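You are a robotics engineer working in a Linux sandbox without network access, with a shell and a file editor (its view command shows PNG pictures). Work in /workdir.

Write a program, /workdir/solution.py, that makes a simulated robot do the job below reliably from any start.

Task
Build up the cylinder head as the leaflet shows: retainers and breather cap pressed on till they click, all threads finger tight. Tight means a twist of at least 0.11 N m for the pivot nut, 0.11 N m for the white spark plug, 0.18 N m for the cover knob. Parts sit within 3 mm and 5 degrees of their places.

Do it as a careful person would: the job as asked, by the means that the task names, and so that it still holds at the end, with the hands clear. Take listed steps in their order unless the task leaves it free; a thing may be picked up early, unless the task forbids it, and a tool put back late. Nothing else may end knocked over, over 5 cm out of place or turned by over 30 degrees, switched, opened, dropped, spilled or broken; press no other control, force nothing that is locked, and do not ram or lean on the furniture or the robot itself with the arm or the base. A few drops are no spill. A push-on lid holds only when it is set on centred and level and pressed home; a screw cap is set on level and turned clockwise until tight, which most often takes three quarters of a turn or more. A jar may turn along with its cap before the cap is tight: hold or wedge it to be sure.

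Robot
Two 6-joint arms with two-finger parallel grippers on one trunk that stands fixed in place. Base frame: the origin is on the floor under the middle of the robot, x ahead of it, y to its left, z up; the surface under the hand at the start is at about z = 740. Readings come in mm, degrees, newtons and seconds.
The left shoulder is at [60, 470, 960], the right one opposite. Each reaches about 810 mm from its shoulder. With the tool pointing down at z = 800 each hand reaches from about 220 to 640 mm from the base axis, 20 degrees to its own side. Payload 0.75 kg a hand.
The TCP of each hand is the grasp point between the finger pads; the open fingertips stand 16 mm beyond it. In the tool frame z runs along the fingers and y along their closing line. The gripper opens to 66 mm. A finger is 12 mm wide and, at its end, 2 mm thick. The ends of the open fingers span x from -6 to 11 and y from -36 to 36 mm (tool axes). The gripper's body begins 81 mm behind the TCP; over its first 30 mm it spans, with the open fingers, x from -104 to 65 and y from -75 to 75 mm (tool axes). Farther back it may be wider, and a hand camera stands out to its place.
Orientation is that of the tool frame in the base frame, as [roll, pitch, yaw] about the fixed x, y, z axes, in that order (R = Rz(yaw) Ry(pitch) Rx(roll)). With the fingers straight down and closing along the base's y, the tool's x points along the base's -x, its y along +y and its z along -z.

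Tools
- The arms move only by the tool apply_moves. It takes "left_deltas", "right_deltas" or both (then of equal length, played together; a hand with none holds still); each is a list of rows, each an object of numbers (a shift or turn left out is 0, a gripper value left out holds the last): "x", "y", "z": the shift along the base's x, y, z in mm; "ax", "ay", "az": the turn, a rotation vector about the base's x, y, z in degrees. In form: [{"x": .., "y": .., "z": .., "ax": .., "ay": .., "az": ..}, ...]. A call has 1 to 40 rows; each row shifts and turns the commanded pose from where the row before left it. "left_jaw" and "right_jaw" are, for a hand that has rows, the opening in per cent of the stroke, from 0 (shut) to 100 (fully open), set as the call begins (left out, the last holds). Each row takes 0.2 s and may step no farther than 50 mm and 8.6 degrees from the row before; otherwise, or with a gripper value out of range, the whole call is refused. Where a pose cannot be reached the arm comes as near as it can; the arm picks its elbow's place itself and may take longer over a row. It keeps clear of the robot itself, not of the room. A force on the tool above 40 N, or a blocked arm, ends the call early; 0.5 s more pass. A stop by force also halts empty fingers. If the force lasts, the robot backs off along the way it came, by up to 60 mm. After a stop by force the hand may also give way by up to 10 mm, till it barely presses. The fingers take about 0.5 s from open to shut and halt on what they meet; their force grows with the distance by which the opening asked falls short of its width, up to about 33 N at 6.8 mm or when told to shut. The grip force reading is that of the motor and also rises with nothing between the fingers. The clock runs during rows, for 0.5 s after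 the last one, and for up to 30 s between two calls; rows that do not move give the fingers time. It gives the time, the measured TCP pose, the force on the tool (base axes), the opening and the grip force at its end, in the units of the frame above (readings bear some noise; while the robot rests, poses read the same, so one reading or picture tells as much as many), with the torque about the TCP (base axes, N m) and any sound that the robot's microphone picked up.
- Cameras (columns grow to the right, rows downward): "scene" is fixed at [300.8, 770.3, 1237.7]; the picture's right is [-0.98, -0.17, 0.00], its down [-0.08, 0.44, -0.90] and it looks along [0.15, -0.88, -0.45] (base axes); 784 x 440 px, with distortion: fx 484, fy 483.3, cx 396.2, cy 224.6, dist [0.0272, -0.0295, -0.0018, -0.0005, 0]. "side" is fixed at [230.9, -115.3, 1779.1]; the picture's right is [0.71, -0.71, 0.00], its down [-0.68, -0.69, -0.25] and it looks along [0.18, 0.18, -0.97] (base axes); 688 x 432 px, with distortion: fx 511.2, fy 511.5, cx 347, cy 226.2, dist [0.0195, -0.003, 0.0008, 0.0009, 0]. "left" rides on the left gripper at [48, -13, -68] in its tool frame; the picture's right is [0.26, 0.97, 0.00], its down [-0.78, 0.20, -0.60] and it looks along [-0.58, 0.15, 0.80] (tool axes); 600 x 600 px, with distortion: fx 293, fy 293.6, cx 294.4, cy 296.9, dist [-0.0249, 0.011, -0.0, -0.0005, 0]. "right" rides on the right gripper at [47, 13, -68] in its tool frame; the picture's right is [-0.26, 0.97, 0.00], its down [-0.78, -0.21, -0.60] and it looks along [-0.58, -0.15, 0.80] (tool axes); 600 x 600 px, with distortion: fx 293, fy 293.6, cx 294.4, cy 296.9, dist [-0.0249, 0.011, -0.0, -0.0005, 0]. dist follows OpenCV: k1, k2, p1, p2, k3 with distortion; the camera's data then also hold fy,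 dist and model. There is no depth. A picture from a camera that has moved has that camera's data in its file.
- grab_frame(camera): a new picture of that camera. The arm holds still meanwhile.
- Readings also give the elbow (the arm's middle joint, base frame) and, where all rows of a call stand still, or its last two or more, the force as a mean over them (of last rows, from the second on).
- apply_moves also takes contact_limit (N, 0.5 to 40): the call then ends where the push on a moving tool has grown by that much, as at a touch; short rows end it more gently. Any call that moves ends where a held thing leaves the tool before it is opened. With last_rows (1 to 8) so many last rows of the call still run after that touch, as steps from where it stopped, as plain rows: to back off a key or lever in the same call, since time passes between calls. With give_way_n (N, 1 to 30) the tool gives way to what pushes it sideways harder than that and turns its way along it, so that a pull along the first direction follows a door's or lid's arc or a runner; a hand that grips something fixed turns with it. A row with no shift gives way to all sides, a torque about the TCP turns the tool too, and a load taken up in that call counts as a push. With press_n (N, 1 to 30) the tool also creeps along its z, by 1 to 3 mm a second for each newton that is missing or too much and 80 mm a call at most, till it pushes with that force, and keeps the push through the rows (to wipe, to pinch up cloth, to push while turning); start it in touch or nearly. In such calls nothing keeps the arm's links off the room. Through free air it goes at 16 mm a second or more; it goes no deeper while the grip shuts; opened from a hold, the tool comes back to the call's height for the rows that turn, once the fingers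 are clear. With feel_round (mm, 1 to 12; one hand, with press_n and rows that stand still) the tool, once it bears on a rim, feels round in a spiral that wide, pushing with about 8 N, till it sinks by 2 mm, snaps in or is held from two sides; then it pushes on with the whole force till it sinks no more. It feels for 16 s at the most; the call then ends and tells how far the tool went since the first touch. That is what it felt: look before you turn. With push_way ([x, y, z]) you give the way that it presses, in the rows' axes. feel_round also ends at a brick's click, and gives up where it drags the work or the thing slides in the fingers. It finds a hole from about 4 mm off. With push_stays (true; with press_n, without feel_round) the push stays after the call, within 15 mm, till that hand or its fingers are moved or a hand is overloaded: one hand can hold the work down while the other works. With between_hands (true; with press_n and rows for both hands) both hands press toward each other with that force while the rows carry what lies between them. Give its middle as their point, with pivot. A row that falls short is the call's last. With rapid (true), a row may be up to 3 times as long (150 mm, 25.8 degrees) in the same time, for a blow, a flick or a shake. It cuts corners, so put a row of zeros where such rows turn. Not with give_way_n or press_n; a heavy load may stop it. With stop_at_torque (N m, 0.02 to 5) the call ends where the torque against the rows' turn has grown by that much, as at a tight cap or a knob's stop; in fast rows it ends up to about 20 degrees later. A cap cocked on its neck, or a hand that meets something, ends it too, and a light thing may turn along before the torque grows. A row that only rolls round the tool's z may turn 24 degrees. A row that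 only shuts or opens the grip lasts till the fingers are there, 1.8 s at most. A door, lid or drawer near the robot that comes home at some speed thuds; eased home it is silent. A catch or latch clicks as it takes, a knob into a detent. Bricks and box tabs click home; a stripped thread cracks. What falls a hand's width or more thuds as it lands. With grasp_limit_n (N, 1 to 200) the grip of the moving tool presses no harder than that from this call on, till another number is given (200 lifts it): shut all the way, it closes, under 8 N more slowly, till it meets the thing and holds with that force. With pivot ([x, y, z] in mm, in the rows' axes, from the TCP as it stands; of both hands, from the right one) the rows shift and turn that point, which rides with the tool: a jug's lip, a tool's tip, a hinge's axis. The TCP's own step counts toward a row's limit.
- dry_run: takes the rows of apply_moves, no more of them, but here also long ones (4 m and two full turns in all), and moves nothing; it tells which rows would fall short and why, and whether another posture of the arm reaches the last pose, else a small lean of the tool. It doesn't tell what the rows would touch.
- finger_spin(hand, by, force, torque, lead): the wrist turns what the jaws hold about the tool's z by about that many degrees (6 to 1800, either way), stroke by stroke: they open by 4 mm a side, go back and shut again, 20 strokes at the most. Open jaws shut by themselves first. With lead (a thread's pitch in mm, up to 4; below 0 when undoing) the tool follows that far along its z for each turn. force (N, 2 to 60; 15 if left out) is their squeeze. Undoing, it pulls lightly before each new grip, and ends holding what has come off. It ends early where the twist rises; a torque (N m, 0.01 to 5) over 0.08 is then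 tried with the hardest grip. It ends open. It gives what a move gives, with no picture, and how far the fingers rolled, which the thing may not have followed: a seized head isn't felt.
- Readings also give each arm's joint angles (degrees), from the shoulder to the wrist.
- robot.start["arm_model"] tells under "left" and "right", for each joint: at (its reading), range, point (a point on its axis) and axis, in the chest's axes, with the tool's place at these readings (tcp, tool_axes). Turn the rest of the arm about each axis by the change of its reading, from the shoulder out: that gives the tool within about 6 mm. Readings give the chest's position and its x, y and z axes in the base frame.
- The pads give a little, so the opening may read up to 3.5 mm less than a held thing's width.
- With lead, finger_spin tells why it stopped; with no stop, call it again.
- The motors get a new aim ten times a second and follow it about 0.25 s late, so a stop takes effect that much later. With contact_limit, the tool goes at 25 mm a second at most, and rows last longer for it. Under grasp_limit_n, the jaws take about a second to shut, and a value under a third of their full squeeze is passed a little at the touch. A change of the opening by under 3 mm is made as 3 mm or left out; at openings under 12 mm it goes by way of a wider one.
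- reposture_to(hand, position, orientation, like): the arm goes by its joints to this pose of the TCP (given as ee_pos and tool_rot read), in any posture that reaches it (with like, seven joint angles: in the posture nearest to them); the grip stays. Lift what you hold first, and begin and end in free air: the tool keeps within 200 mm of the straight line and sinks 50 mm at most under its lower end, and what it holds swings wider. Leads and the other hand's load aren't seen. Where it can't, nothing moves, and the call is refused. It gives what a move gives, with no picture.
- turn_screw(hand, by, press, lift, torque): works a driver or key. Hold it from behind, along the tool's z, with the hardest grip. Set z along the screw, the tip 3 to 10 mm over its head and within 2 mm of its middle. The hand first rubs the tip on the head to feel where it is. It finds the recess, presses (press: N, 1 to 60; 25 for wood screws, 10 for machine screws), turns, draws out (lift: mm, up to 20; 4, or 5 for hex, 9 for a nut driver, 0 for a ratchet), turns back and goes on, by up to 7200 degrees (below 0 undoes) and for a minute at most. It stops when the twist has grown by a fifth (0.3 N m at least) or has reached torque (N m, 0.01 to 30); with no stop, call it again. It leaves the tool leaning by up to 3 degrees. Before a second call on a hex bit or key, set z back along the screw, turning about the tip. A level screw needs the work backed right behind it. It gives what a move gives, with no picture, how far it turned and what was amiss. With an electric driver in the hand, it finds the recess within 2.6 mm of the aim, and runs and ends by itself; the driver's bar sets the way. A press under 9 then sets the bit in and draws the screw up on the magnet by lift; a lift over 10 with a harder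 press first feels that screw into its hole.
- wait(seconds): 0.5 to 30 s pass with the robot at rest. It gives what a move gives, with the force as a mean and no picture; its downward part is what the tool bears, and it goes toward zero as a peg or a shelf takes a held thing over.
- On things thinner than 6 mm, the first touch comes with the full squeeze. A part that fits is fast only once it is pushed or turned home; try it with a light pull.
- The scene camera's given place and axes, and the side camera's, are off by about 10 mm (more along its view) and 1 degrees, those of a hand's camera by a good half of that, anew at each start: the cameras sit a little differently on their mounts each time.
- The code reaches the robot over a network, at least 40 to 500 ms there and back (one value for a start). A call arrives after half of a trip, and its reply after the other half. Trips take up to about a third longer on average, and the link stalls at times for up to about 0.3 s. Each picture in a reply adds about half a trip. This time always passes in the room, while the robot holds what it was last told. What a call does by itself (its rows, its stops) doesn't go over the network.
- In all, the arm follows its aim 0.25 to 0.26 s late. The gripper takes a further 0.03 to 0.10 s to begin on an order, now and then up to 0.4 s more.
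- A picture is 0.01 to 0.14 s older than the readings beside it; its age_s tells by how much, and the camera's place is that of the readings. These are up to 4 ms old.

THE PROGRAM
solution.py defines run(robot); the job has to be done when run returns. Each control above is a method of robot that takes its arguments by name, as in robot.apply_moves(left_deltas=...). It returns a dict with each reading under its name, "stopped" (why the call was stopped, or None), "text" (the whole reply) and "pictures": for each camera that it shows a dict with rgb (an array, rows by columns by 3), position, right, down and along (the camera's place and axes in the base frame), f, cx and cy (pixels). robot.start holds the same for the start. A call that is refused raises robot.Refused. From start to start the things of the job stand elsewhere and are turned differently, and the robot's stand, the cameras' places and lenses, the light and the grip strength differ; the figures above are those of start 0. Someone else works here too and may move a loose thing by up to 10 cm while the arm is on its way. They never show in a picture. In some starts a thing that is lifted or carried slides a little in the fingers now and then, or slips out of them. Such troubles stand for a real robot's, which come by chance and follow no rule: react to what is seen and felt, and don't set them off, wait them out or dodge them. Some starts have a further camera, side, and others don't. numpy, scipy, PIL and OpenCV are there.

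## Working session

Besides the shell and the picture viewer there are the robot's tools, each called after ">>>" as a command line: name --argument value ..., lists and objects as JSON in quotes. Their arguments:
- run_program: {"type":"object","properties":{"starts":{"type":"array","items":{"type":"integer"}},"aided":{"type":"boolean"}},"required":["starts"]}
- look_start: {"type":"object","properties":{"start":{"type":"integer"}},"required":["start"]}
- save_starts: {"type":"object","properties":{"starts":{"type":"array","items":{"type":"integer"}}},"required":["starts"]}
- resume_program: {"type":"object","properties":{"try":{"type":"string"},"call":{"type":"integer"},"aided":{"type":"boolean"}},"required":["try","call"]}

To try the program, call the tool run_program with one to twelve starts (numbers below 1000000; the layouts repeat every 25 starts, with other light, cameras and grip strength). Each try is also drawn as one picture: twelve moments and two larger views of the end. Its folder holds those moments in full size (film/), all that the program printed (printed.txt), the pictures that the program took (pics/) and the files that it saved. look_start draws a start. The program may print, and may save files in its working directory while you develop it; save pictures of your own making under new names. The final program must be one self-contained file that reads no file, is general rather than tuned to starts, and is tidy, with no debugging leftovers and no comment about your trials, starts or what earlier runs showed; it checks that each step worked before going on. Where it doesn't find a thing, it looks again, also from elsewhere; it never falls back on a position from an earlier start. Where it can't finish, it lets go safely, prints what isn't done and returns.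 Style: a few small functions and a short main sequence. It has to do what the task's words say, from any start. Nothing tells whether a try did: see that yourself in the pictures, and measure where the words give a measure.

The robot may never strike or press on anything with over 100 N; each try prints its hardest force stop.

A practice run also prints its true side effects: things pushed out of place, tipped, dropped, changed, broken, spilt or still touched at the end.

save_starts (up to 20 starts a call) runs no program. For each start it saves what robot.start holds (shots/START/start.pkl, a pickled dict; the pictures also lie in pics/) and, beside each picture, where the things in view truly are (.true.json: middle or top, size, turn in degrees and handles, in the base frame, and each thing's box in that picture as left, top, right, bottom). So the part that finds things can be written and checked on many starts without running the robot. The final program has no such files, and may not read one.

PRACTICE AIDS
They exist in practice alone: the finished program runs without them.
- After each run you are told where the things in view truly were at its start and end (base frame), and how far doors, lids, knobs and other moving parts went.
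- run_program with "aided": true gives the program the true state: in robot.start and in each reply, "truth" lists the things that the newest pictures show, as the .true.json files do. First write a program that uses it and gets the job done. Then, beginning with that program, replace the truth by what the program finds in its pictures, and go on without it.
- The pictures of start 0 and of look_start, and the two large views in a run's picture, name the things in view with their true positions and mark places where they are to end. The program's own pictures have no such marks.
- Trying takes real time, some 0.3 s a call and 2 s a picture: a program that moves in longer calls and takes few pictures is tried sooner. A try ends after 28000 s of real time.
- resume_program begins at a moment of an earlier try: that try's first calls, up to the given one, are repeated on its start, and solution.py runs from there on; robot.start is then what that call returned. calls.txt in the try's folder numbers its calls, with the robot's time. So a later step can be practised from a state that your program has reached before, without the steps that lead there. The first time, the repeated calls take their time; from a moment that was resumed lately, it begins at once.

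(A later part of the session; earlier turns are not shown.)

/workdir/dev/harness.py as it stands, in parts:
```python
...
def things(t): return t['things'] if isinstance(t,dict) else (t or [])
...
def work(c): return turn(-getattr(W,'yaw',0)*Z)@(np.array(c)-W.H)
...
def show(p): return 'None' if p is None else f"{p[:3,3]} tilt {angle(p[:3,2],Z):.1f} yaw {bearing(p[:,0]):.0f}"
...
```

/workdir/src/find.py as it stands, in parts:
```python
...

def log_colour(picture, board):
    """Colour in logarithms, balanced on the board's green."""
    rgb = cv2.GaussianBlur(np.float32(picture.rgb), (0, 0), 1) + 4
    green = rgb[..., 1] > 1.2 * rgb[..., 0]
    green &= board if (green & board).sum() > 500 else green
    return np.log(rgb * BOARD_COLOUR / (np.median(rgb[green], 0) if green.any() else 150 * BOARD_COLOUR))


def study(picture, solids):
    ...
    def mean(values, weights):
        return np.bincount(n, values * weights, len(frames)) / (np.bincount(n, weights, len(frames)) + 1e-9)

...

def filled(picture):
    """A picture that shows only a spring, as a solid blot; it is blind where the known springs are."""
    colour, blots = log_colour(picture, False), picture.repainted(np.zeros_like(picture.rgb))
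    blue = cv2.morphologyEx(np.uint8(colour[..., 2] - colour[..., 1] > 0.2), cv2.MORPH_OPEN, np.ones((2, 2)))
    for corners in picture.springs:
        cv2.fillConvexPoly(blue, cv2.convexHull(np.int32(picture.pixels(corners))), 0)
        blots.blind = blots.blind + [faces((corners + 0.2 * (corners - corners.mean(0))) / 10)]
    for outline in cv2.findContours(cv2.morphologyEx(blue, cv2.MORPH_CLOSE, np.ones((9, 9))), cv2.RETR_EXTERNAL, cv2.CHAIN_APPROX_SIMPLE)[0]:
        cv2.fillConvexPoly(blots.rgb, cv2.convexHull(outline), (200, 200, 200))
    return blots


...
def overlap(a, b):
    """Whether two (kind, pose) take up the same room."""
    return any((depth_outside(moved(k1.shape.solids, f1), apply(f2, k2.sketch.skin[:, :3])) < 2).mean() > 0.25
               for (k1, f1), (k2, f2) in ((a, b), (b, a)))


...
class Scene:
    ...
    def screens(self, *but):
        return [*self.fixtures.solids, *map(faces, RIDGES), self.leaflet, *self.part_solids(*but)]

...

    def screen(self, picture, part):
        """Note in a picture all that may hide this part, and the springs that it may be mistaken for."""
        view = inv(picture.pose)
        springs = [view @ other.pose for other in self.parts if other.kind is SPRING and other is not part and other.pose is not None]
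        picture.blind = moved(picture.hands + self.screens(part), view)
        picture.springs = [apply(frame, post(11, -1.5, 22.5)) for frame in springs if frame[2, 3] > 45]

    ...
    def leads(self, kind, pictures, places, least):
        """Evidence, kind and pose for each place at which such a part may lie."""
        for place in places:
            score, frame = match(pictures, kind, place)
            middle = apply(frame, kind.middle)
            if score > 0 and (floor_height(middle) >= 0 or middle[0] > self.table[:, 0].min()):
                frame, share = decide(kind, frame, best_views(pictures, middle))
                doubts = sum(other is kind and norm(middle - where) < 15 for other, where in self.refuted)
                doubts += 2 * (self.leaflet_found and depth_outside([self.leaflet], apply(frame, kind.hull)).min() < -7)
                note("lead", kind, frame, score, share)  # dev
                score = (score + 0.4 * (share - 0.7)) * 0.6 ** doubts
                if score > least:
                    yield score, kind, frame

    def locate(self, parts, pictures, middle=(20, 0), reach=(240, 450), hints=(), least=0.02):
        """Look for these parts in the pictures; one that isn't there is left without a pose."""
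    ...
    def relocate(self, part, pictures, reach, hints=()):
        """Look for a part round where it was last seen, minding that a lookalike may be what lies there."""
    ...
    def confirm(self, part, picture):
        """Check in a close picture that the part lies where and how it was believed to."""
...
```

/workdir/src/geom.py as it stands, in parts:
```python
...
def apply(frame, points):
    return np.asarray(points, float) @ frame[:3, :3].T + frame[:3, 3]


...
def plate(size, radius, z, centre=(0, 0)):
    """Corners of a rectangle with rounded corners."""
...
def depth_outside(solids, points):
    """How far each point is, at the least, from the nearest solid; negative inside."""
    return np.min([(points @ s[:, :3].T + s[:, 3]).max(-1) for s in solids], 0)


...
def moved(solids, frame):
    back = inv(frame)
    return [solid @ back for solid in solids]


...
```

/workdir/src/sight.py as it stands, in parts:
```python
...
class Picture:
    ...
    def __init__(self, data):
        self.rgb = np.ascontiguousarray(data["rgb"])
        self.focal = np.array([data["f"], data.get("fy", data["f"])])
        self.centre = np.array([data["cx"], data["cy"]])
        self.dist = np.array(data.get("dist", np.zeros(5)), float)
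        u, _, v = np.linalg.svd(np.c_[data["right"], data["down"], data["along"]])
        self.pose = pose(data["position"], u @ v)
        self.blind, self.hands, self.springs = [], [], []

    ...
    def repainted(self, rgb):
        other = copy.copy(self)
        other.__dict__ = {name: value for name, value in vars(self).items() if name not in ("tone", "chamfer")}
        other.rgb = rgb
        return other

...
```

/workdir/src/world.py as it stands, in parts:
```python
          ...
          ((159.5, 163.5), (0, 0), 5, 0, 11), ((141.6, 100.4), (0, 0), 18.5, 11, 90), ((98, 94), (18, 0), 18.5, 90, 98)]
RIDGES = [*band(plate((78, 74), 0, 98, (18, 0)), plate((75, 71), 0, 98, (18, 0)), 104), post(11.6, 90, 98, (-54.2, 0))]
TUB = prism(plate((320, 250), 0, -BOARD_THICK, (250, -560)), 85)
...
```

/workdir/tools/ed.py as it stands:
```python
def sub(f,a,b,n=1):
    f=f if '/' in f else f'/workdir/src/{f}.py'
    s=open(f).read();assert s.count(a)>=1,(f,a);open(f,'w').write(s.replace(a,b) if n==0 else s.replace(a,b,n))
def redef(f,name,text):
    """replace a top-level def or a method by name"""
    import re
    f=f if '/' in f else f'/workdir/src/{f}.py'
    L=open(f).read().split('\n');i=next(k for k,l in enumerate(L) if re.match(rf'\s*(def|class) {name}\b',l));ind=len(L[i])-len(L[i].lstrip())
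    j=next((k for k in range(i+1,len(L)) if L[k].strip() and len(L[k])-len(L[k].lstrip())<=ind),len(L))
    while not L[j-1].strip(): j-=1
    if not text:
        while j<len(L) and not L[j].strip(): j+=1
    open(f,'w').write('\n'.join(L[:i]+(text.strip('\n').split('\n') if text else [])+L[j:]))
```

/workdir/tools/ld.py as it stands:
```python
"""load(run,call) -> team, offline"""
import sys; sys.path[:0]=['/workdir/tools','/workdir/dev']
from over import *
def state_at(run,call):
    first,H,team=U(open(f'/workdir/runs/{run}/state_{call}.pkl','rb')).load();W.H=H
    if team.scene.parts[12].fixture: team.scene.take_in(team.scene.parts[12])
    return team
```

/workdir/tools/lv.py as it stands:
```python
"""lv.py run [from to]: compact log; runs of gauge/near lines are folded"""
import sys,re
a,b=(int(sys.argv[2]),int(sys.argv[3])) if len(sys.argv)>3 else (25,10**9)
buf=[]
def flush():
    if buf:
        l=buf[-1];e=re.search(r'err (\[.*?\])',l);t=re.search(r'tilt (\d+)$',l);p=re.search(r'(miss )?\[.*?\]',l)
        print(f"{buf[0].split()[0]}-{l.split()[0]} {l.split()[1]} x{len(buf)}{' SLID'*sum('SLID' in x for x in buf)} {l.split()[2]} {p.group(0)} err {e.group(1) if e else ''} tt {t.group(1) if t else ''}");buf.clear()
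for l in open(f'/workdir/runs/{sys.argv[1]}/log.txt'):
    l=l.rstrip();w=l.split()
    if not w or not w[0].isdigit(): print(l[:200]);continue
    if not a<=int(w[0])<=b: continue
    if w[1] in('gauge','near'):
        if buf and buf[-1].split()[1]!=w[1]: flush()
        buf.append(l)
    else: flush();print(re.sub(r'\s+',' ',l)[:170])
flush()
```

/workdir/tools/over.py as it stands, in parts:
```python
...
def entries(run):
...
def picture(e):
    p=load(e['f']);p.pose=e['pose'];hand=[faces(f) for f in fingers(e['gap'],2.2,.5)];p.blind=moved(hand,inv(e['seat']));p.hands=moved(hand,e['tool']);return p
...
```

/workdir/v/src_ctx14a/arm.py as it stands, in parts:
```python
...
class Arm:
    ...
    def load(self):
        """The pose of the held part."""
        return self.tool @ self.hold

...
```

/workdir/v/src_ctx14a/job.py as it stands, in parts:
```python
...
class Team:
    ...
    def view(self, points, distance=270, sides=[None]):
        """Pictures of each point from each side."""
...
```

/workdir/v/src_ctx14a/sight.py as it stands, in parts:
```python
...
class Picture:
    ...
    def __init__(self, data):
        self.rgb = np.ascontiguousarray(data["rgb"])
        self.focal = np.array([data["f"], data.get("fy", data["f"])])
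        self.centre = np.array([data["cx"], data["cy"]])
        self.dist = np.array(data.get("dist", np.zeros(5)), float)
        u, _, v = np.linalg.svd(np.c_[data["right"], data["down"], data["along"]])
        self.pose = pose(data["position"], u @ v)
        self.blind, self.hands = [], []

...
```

View /workdir/v/a.png

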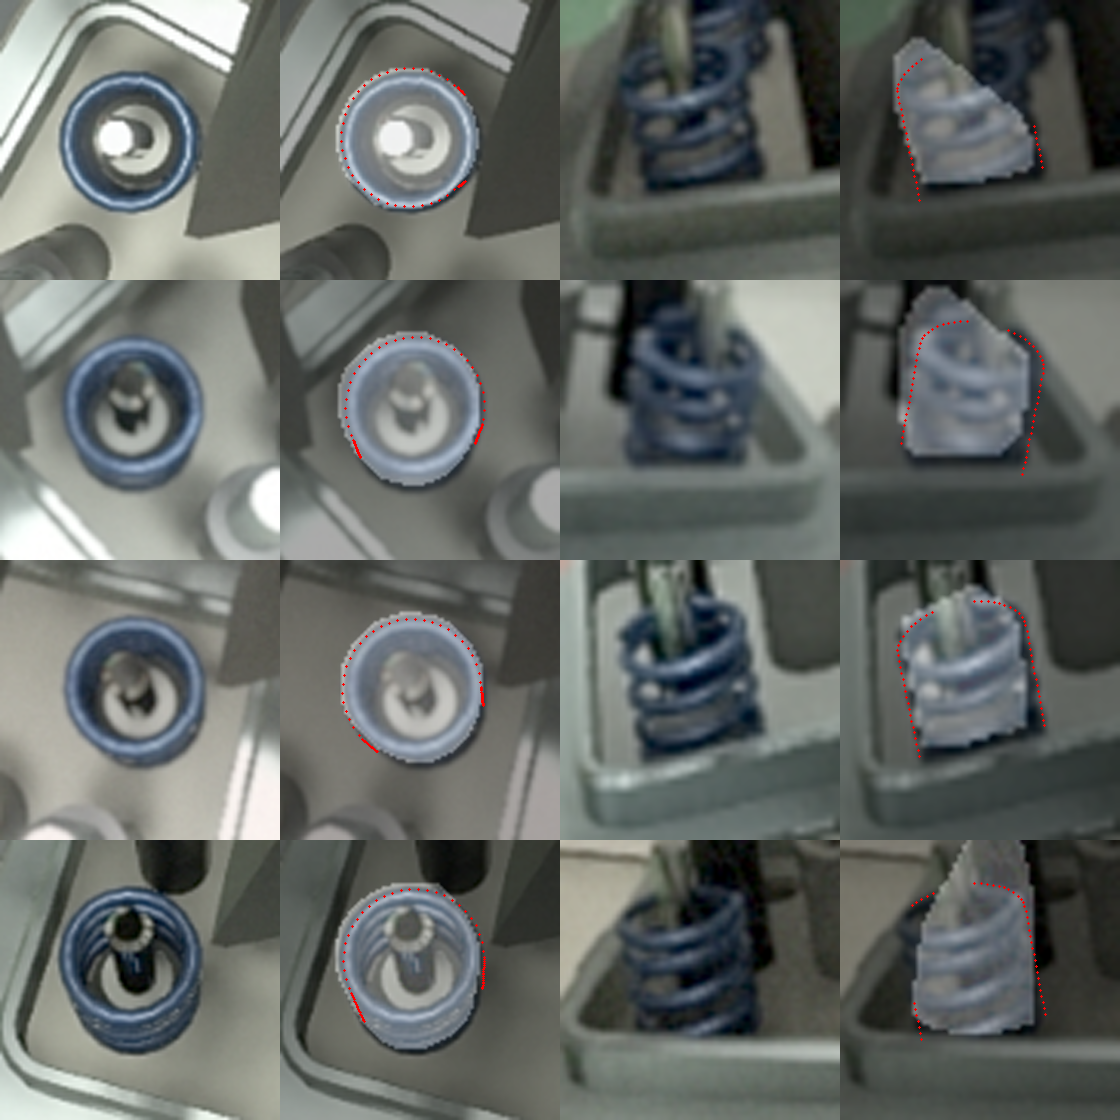

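```bash
cd /workdir; cat > /tmp/e2.py <<'EOF'
import sys; sys.path[:0]=['/workdir/tools']
from ed import *
sub('world','plate((78, 74), 0, 98, (18, 0)), plate((75, 71), 0, 98, (18, 0))','plate((79, 74), 0, 98, (18, 0)), plate((74, 69), 0, 98, (18, 0))')
sub('sight','''        self.blind, self.hands, self.springs = [], [], []''','''        self.blind, self.hands = [], []''')
redef('find','screen','''    def screen(self, picture, part):
        """Note in a picture all that may hide this part."""
        picture.blind = moved(picture.hands + self.screens(part), inv(picture.pose))''')
redef('find','filled','''def filled(picture):
    """A picture that shows only the springs, as solid blots."""
    colour, blots = log_colour(picture, False), np.zeros_like(picture.rgb)
    blue = cv2.morphologyEx(np.uint8(colour[..., 2] - colour[..., 1] > 0.2), cv2.MORPH_OPEN, np.ones((2, 2)))
    for outline in cv2.findContours(cv2.morphologyEx(blue, cv2.MORPH_CLOSE, np.ones((9, 9))), cv2.RETR_EXTERNAL, cv2.CHAIN_APPROX_SIMPLE)[0]:
        cv2.fillConvexPoly(blots, cv2.convexHull(outline), (200, 200, 200))
    return picture.repainted(blots)''')
EOF
python3 /tmp/e2.py
cat > tools/wb.py <<'EOF'
"""white balance check: green median vs grey world, per picture"""
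import sys; sys.path[:0]=['/workdir/tools']
from ld import *
for run in sys.argv[1:]:
    E=entries(run);rows=[]
    for c in list(E)[::6]:
        e=E[c]
        if 'pose' not in e: continue
        rgb=cv2.GaussianBlur(np.float32(load(e['f']).rgb),(0,0),1)+4;g=rgb[...,1]>1.2*rgb[...,0]
        ref=np.log(np.median(rgb[g],0)/BOARD_COLOUR) if g.any() else np.full(3,np.nan)
        gw=np.log(np.percentile(rgb[~g],70,axis=0))
        rows.append(np.r_[e['side']=='left',g.sum(),ref[0]-ref[1],ref[2]-ref[1],gw[0]-gw[1],gw[2]-gw[1],gw[1]-ref[1]])
    rows=np.array(rows);np.set_printoptions(precision=3)
    for s in(0,1):
        r=rows[(rows[:,0]==s)&(rows[:,1]>8000)];print(run[-3:],s,len(r),'mean',r[:,2:].mean(0),'sd',r[:,2:].std(0))
        for r in rows[(rows[:,0]==s)&(rows[:,1]<=8000)][:4]: print('      few',r[1:])
EOF
python3 tools/wb.py 027_start110 027_start117 027_start103; python3 tools/lv.py 027_start110 895 1080 | grep -v gauge | cut -c1-150 | head -70
```

```text
110 0 104 mean [ 0.037 -0.148  0.016 -0.165 -0.438] sd [0.013 0.061 0.022 0.039 0.281]
      few [3333.       0.067    0.247    0.013   -0.14     0.171]
110 1 25 mean [ 0.056 -0.18   0.042 -0.183 -0.162] sd [0.014 0.028 0.021 0.021 0.391]
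      few [6609.       0.132   -0.084    0.039   -0.161    1.413]
117 0 96 mean [ 0.03  -0.177  0.018 -0.163 -0.445] sd [0.008 0.006 0.012 0.028 0.314]
117 1 47 mean [ 0.007 -0.164 -0.011 -0.168 -0.299] sd [0.007 0.006 0.039 0.035 0.284]
103 0 72 mean [ 0.012 -0.079  0.006 -0.076 -0.345] sd [0.007 0.009 0.011 0.017 0.184]
103 1 39 mean [ 0.013 -0.088  0.016 -0.101 -0.445] sd [0.007 0.005 0.048 0.048 0.38 ]
902 twist [ 17.8 -20.5 148. ] roll -27.0 F [-11.4, -10.4, -6.0] T [0.01, -0.16, -0.04] gap 13.2 3
904 rocker yaw 0.7 0.70 |true [ 20. -20. 135.] err [0.7 0.1 0.2] yaw 0 tilt 0
906 twist [ 17.6 -19.6 149.1] roll -25.7 F [-11.9, -10.6, -3.5] T [0.1, -0.11, 0.03] gap 13.2 3
908 snug [ 17.7 -19.8 149.1] roll -24.8 F [12.5, 11.2, 2.8] T [-0.02, 0.16, 0.4] gap 13.2 |true [ 18. -20. 145.] err [0. 0. 0.1] yaw -76 tilt 0
911 tight [ 18.4 -20.3 138.2] tilt 0.3 yaw -106 0.97 True |true [ 18. -20. 145.] err [ 0.4 -0.3 -0.5] yaw -76 tilt 0
911 == plug#10 placed=False t=1340 real=2663 cpu=206
911 plan plug right cost 22 lean -72 w 11.5 gap 23.5 final True tilt 25
913 weak look right 0.5
913 !! SETBACK plug the spark plug does not lie as was thought F [1.6, 0.3, 2.7] T [-0.11, 0.13, 0.07] gap 65.8
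915 == plug#10 placed=False t=1348 real=2672 cpu=207
921 weak look right 0.5
921 search
921 plug None 0.22
940 survey
940 plug None 0.22
940 gasket [ -75.2 -165.7 8.1] tilt 0.0 yaw -180 0.50
940 cover [ -23.6 -332.4 0.3] tilt 0.3 yaw -142 0.47
940 knob [176.3 59.8 -7.9] tilt 80.2 yaw 98 0.36
940 cap [ 13.9 -135.6 9.1] tilt 88.4 yaw -6 0.37
940 !! SETBACK plug the spark plug is not to be seen F [-13.3, 10.8, -2.7] T [-0.05, -0.09, 0.07] gap 66.0
941 == plug#10 placed=False t=1416 real=2767 cpu=233
960 survey
960 plug None 0.22
960 gasket [ -75.2 -165.7 8.1] tilt 0.0 yaw 0 0.45
960 cover [ -24.4 -332.3 -0.7] tilt 0.1 yaw -142 0.50
960 knob [176.1 60.8 -8.2] tilt 80.5 yaw 98 0.27
960 cap [ 14. -135.5 9.4] tilt 90.0 yaw 174 0.44
960 !! SETBACK plug the spark plug is not to be seen F [-6.0, -6.0, 0.1] T [0.01, 0.06, 0.07] gap 65.8
962 == plug#10 placed=False t=1480 real=2852 cpu=255
981 survey
981 plug None 0.22
981 gasket [ -75.1 -165.7 8. ] tilt 0.0 yaw 180 0.51
981 cover [ -23.9 -332.7 1.1] tilt 0.5 yaw -143 0.47
981 knob [175.8 60.2 -7.7] tilt 80.5 yaw 98 0.32
981 cap [ 13.9 -135.5 9.3] tilt 88.5 yaw -5 0.35
981 !! SETBACK plug the spark plug is not to be seen F [-10.6, 2.8, -1.1] T [0.08, 0.09, 0.06] gap 66.0
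982 == plug#10 placed=False t=1530 real=2918 cpu=273
1001 survey
1001 plug None 0.22
1001 gasket [ -75.2 -165.7 8.1] tilt 0.0 yaw -180 0.51
1001 cover [ -23.2 -332.5 -0.4] tilt 0.8 yaw -143 0.46
1001 knob [175.9 59.7 -7.5] tilt 80.0 yaw 98 0.25
1001 cap [ 14.4 -135.6 9.9] tilt 92.4 yaw 173 0.31
1001 !! SETBACK plug the spark plug is not to be seen F [3.7, 2.6, 1.8] T [-0.16, 0.08, 0.09] gap 65.8
1003 == plug#10 placed=False t=1580 real=2994 cpu=292
1022 survey
1022 plug [ 232.1 -399.6 1.2] tilt 90.7 yaw 93 0.03
1022 gasket None 0.51
1022 cover [ -23.8 -331.2 -0.6] tilt 0.5 yaw -143 0.54
1022 knob [176.4 60.4 -7.9] tilt 80.5 yaw 98 0.34
1022 cap [ 13.6 -134.9 8.2] tilt 86.9 yaw -3 0.31
1022 == plug#10 placed=False t=1627 real=3063 cpu=309
1022 plan plug right cost 58 lean 117 w 13.2 gap 28.992559877770823 final False tilt 33
1025 weak look right 0.5
1025 !! SETBACK plug the spark plug does not lie as was thought F [-11.4, -3.9, 5.2] T [0.0, 0.12, 0.02] gap 66.0
1026 == plug#10 placed=False t=1653 real=3110 cpu=314
1028 weak look right 0.5
1030 weak look right 0.5
1032 weak look right 0.5
1032 search
1032 plug None 0.03
1051 survey
1051 plug None 0.03
1051 gasket [ -75. -165.2 8. ] tilt 0.0 yaw 180 0.43
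1051 cover [ -24. -332.5 -0.6] tilt 0.8 yaw -143 0.51
1051 knob [175.7 60.4 -7. ] tilt 81.8 yaw 99 0.34
1051 cap [ 13.7 -134.6 8.3] tilt 87.1 yaw -3 0.45
1051 !! SETBACK plug the spark plug is not to be seen F [2.0, -2.6, 3.7] T [0.09, 0.05, 0.04] gap 66.0
1052 == plug#10 placed=False t=1714 real=3268 cpu=334
1071 survey
```

```bash
cd /workdir; cat > /tmp/e3.py <<'EOF'
import sys; sys.path[:0]=['/workdir/tools']
from ed import *
redef('find','log_colour','''def log_colour(picture, board):
    """Colour in logarithms, balanced on the board's green, or on the grey of the room where that isn't in view."""
    rgb = cv2.GaussianBlur(np.float32(picture.rgb), (0, 0), 1) + 4
    green = rgb[..., 1] > 1.2 * rgb[..., 0]
    grey = 1.4 * np.percentile(rgb[~green][::7], 70, axis=0)
    green &= rgb[..., 1] / grey[1] > np.maximum(rgb[..., 2] / grey[2], 0.15)
    green &= board if (green & board).sum() > 500 else green
    return np.log(rgb / (np.median(rgb[green], 0) / BOARD_COLOUR if green.sum() > 500 else grey))''')
sub('find','''                doubts += 2 * (self.leaflet_found and depth_outside([self.leaflet], apply(frame, kind.hull)).min() < -7)
''','''                doubts += 2 * (self.leaflet_found and depth_outside([self.leaflet], apply(frame, kind.hull)).min() < -7)
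                doubts += 9 * any(overlap((kind, frame), (part.kind, part.pose)) for part in self.parts if part.perched)
''')
EOF
python3 /tmp/e3.py; cat > /tmp/t1.py <<'EOF'
import sys; sys.path[:0]=['/workdir/tools']
from ld import *
run='027_start110';E=entries(run)
def hk(tag,*a):
    if tag=='lead': print('   lead',a[0].name,show(a[1]),round(a[2],2),round(a[3],2))
HOOK[0]=hk
team=state_at(run,911);S=team.scene;plug=S.parts[10];print(show(plug.pose),plug.sure,[ (t['name'],work(t['centre'])) for t in things(E[913]['truth']) if 'plug' in t['name']], S.stand[[0,1,2,3]])
p=picture(E[913]);S.screen(p,plug);print(S.confirm(plug,p),show(plug.pose))
team=state_at(run,915);S=team.scene;plug=S.parts[10];ps=[picture(E[c]) for c in E if 915<c<=921];print(len(ps),plug.last_seen)
S.relocate(plug,ps,150);print(show(plug.pose))
for a,b in((921,940),(941,960),(962,981)):
    team=state_at(run,941);S=team.scene;plug=S.parts[10];ps=[picture(E[c]) for c in E if a<c<=b and E[c]['share']>=.5];print(len(ps));S.locate([plug],ps);print(show(plug.pose))
EOF
python3 /tmp/t1.py; python3 tools/over.py 027_start110 600 .6 4 913 917 919 921
```

```text
[ 273.7 -289.8    1.3] tilt 90.4 yaw -121 False [('white spark plug', array([ 241., -268.,    0.]))] [[ 374.7 -229.   250.5]
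 [ 324.4  187.9  250.5]
 [ 175.4  170.    -9.3]
 [ 225.7 -247.    -9.3]]
   lead spark plug [ 277.3 -287.6    0.5] tilt 88.8 yaw -121 0.15 0.68
   lead spark plug [ 277.4 -287.6    0.5] tilt 88.2 yaw -121 0.16 0.68
   lead spark plug [ 227.9 -210.1    2.8] tilt 91.4 yaw 9 0.0 0.42
True [ 277.4 -287.6    0.5] tilt 88.2 yaw -121
3 [ 240.6 -269.9    1.1]
   lead spark plug [ 274.5 -288.9    0.8] tilt 87.5 yaw -122 0.11 0.66
   lead spark plug [ 242.4 -251.3    2.3] tilt 91.6 yaw 103 0.04 0.47
None
9
   lead spark plug [183.1  -1.1   0.9] tilt 90.5 yaw 176 0.04 0.67
   lead spark plug [180.   25.7  -2.2] tilt 85.2 yaw 40 0.02 0.57
   lead spark plug [-173.6  -47.9   18.9] tilt 102.3 yaw 177 0.08 0.56
   lead spark plug [238.7 190.3   2. ] tilt 90.0 yaw -39 0.01 0
[183.1  -1.1   0.9] tilt 90.5 yaw 176
9
   lead spark plug [ 275.7 -289.6   -0.1] tilt 88.4 yaw -120 0.2 0.83
[ 275.7 -289.6   -0.1] tilt 88.4 yaw -120
9
   lead spark plug [186.8 175.8   1.4] tilt 91.5 yaw 91 0.07 0.6
   lead spark plug [ 275.4 -289.3   -0. ] tilt 88.2 yaw -121 0.2 0.8
[ 275.4 -289.3   -0. ] tilt 88.2 yaw -121
```

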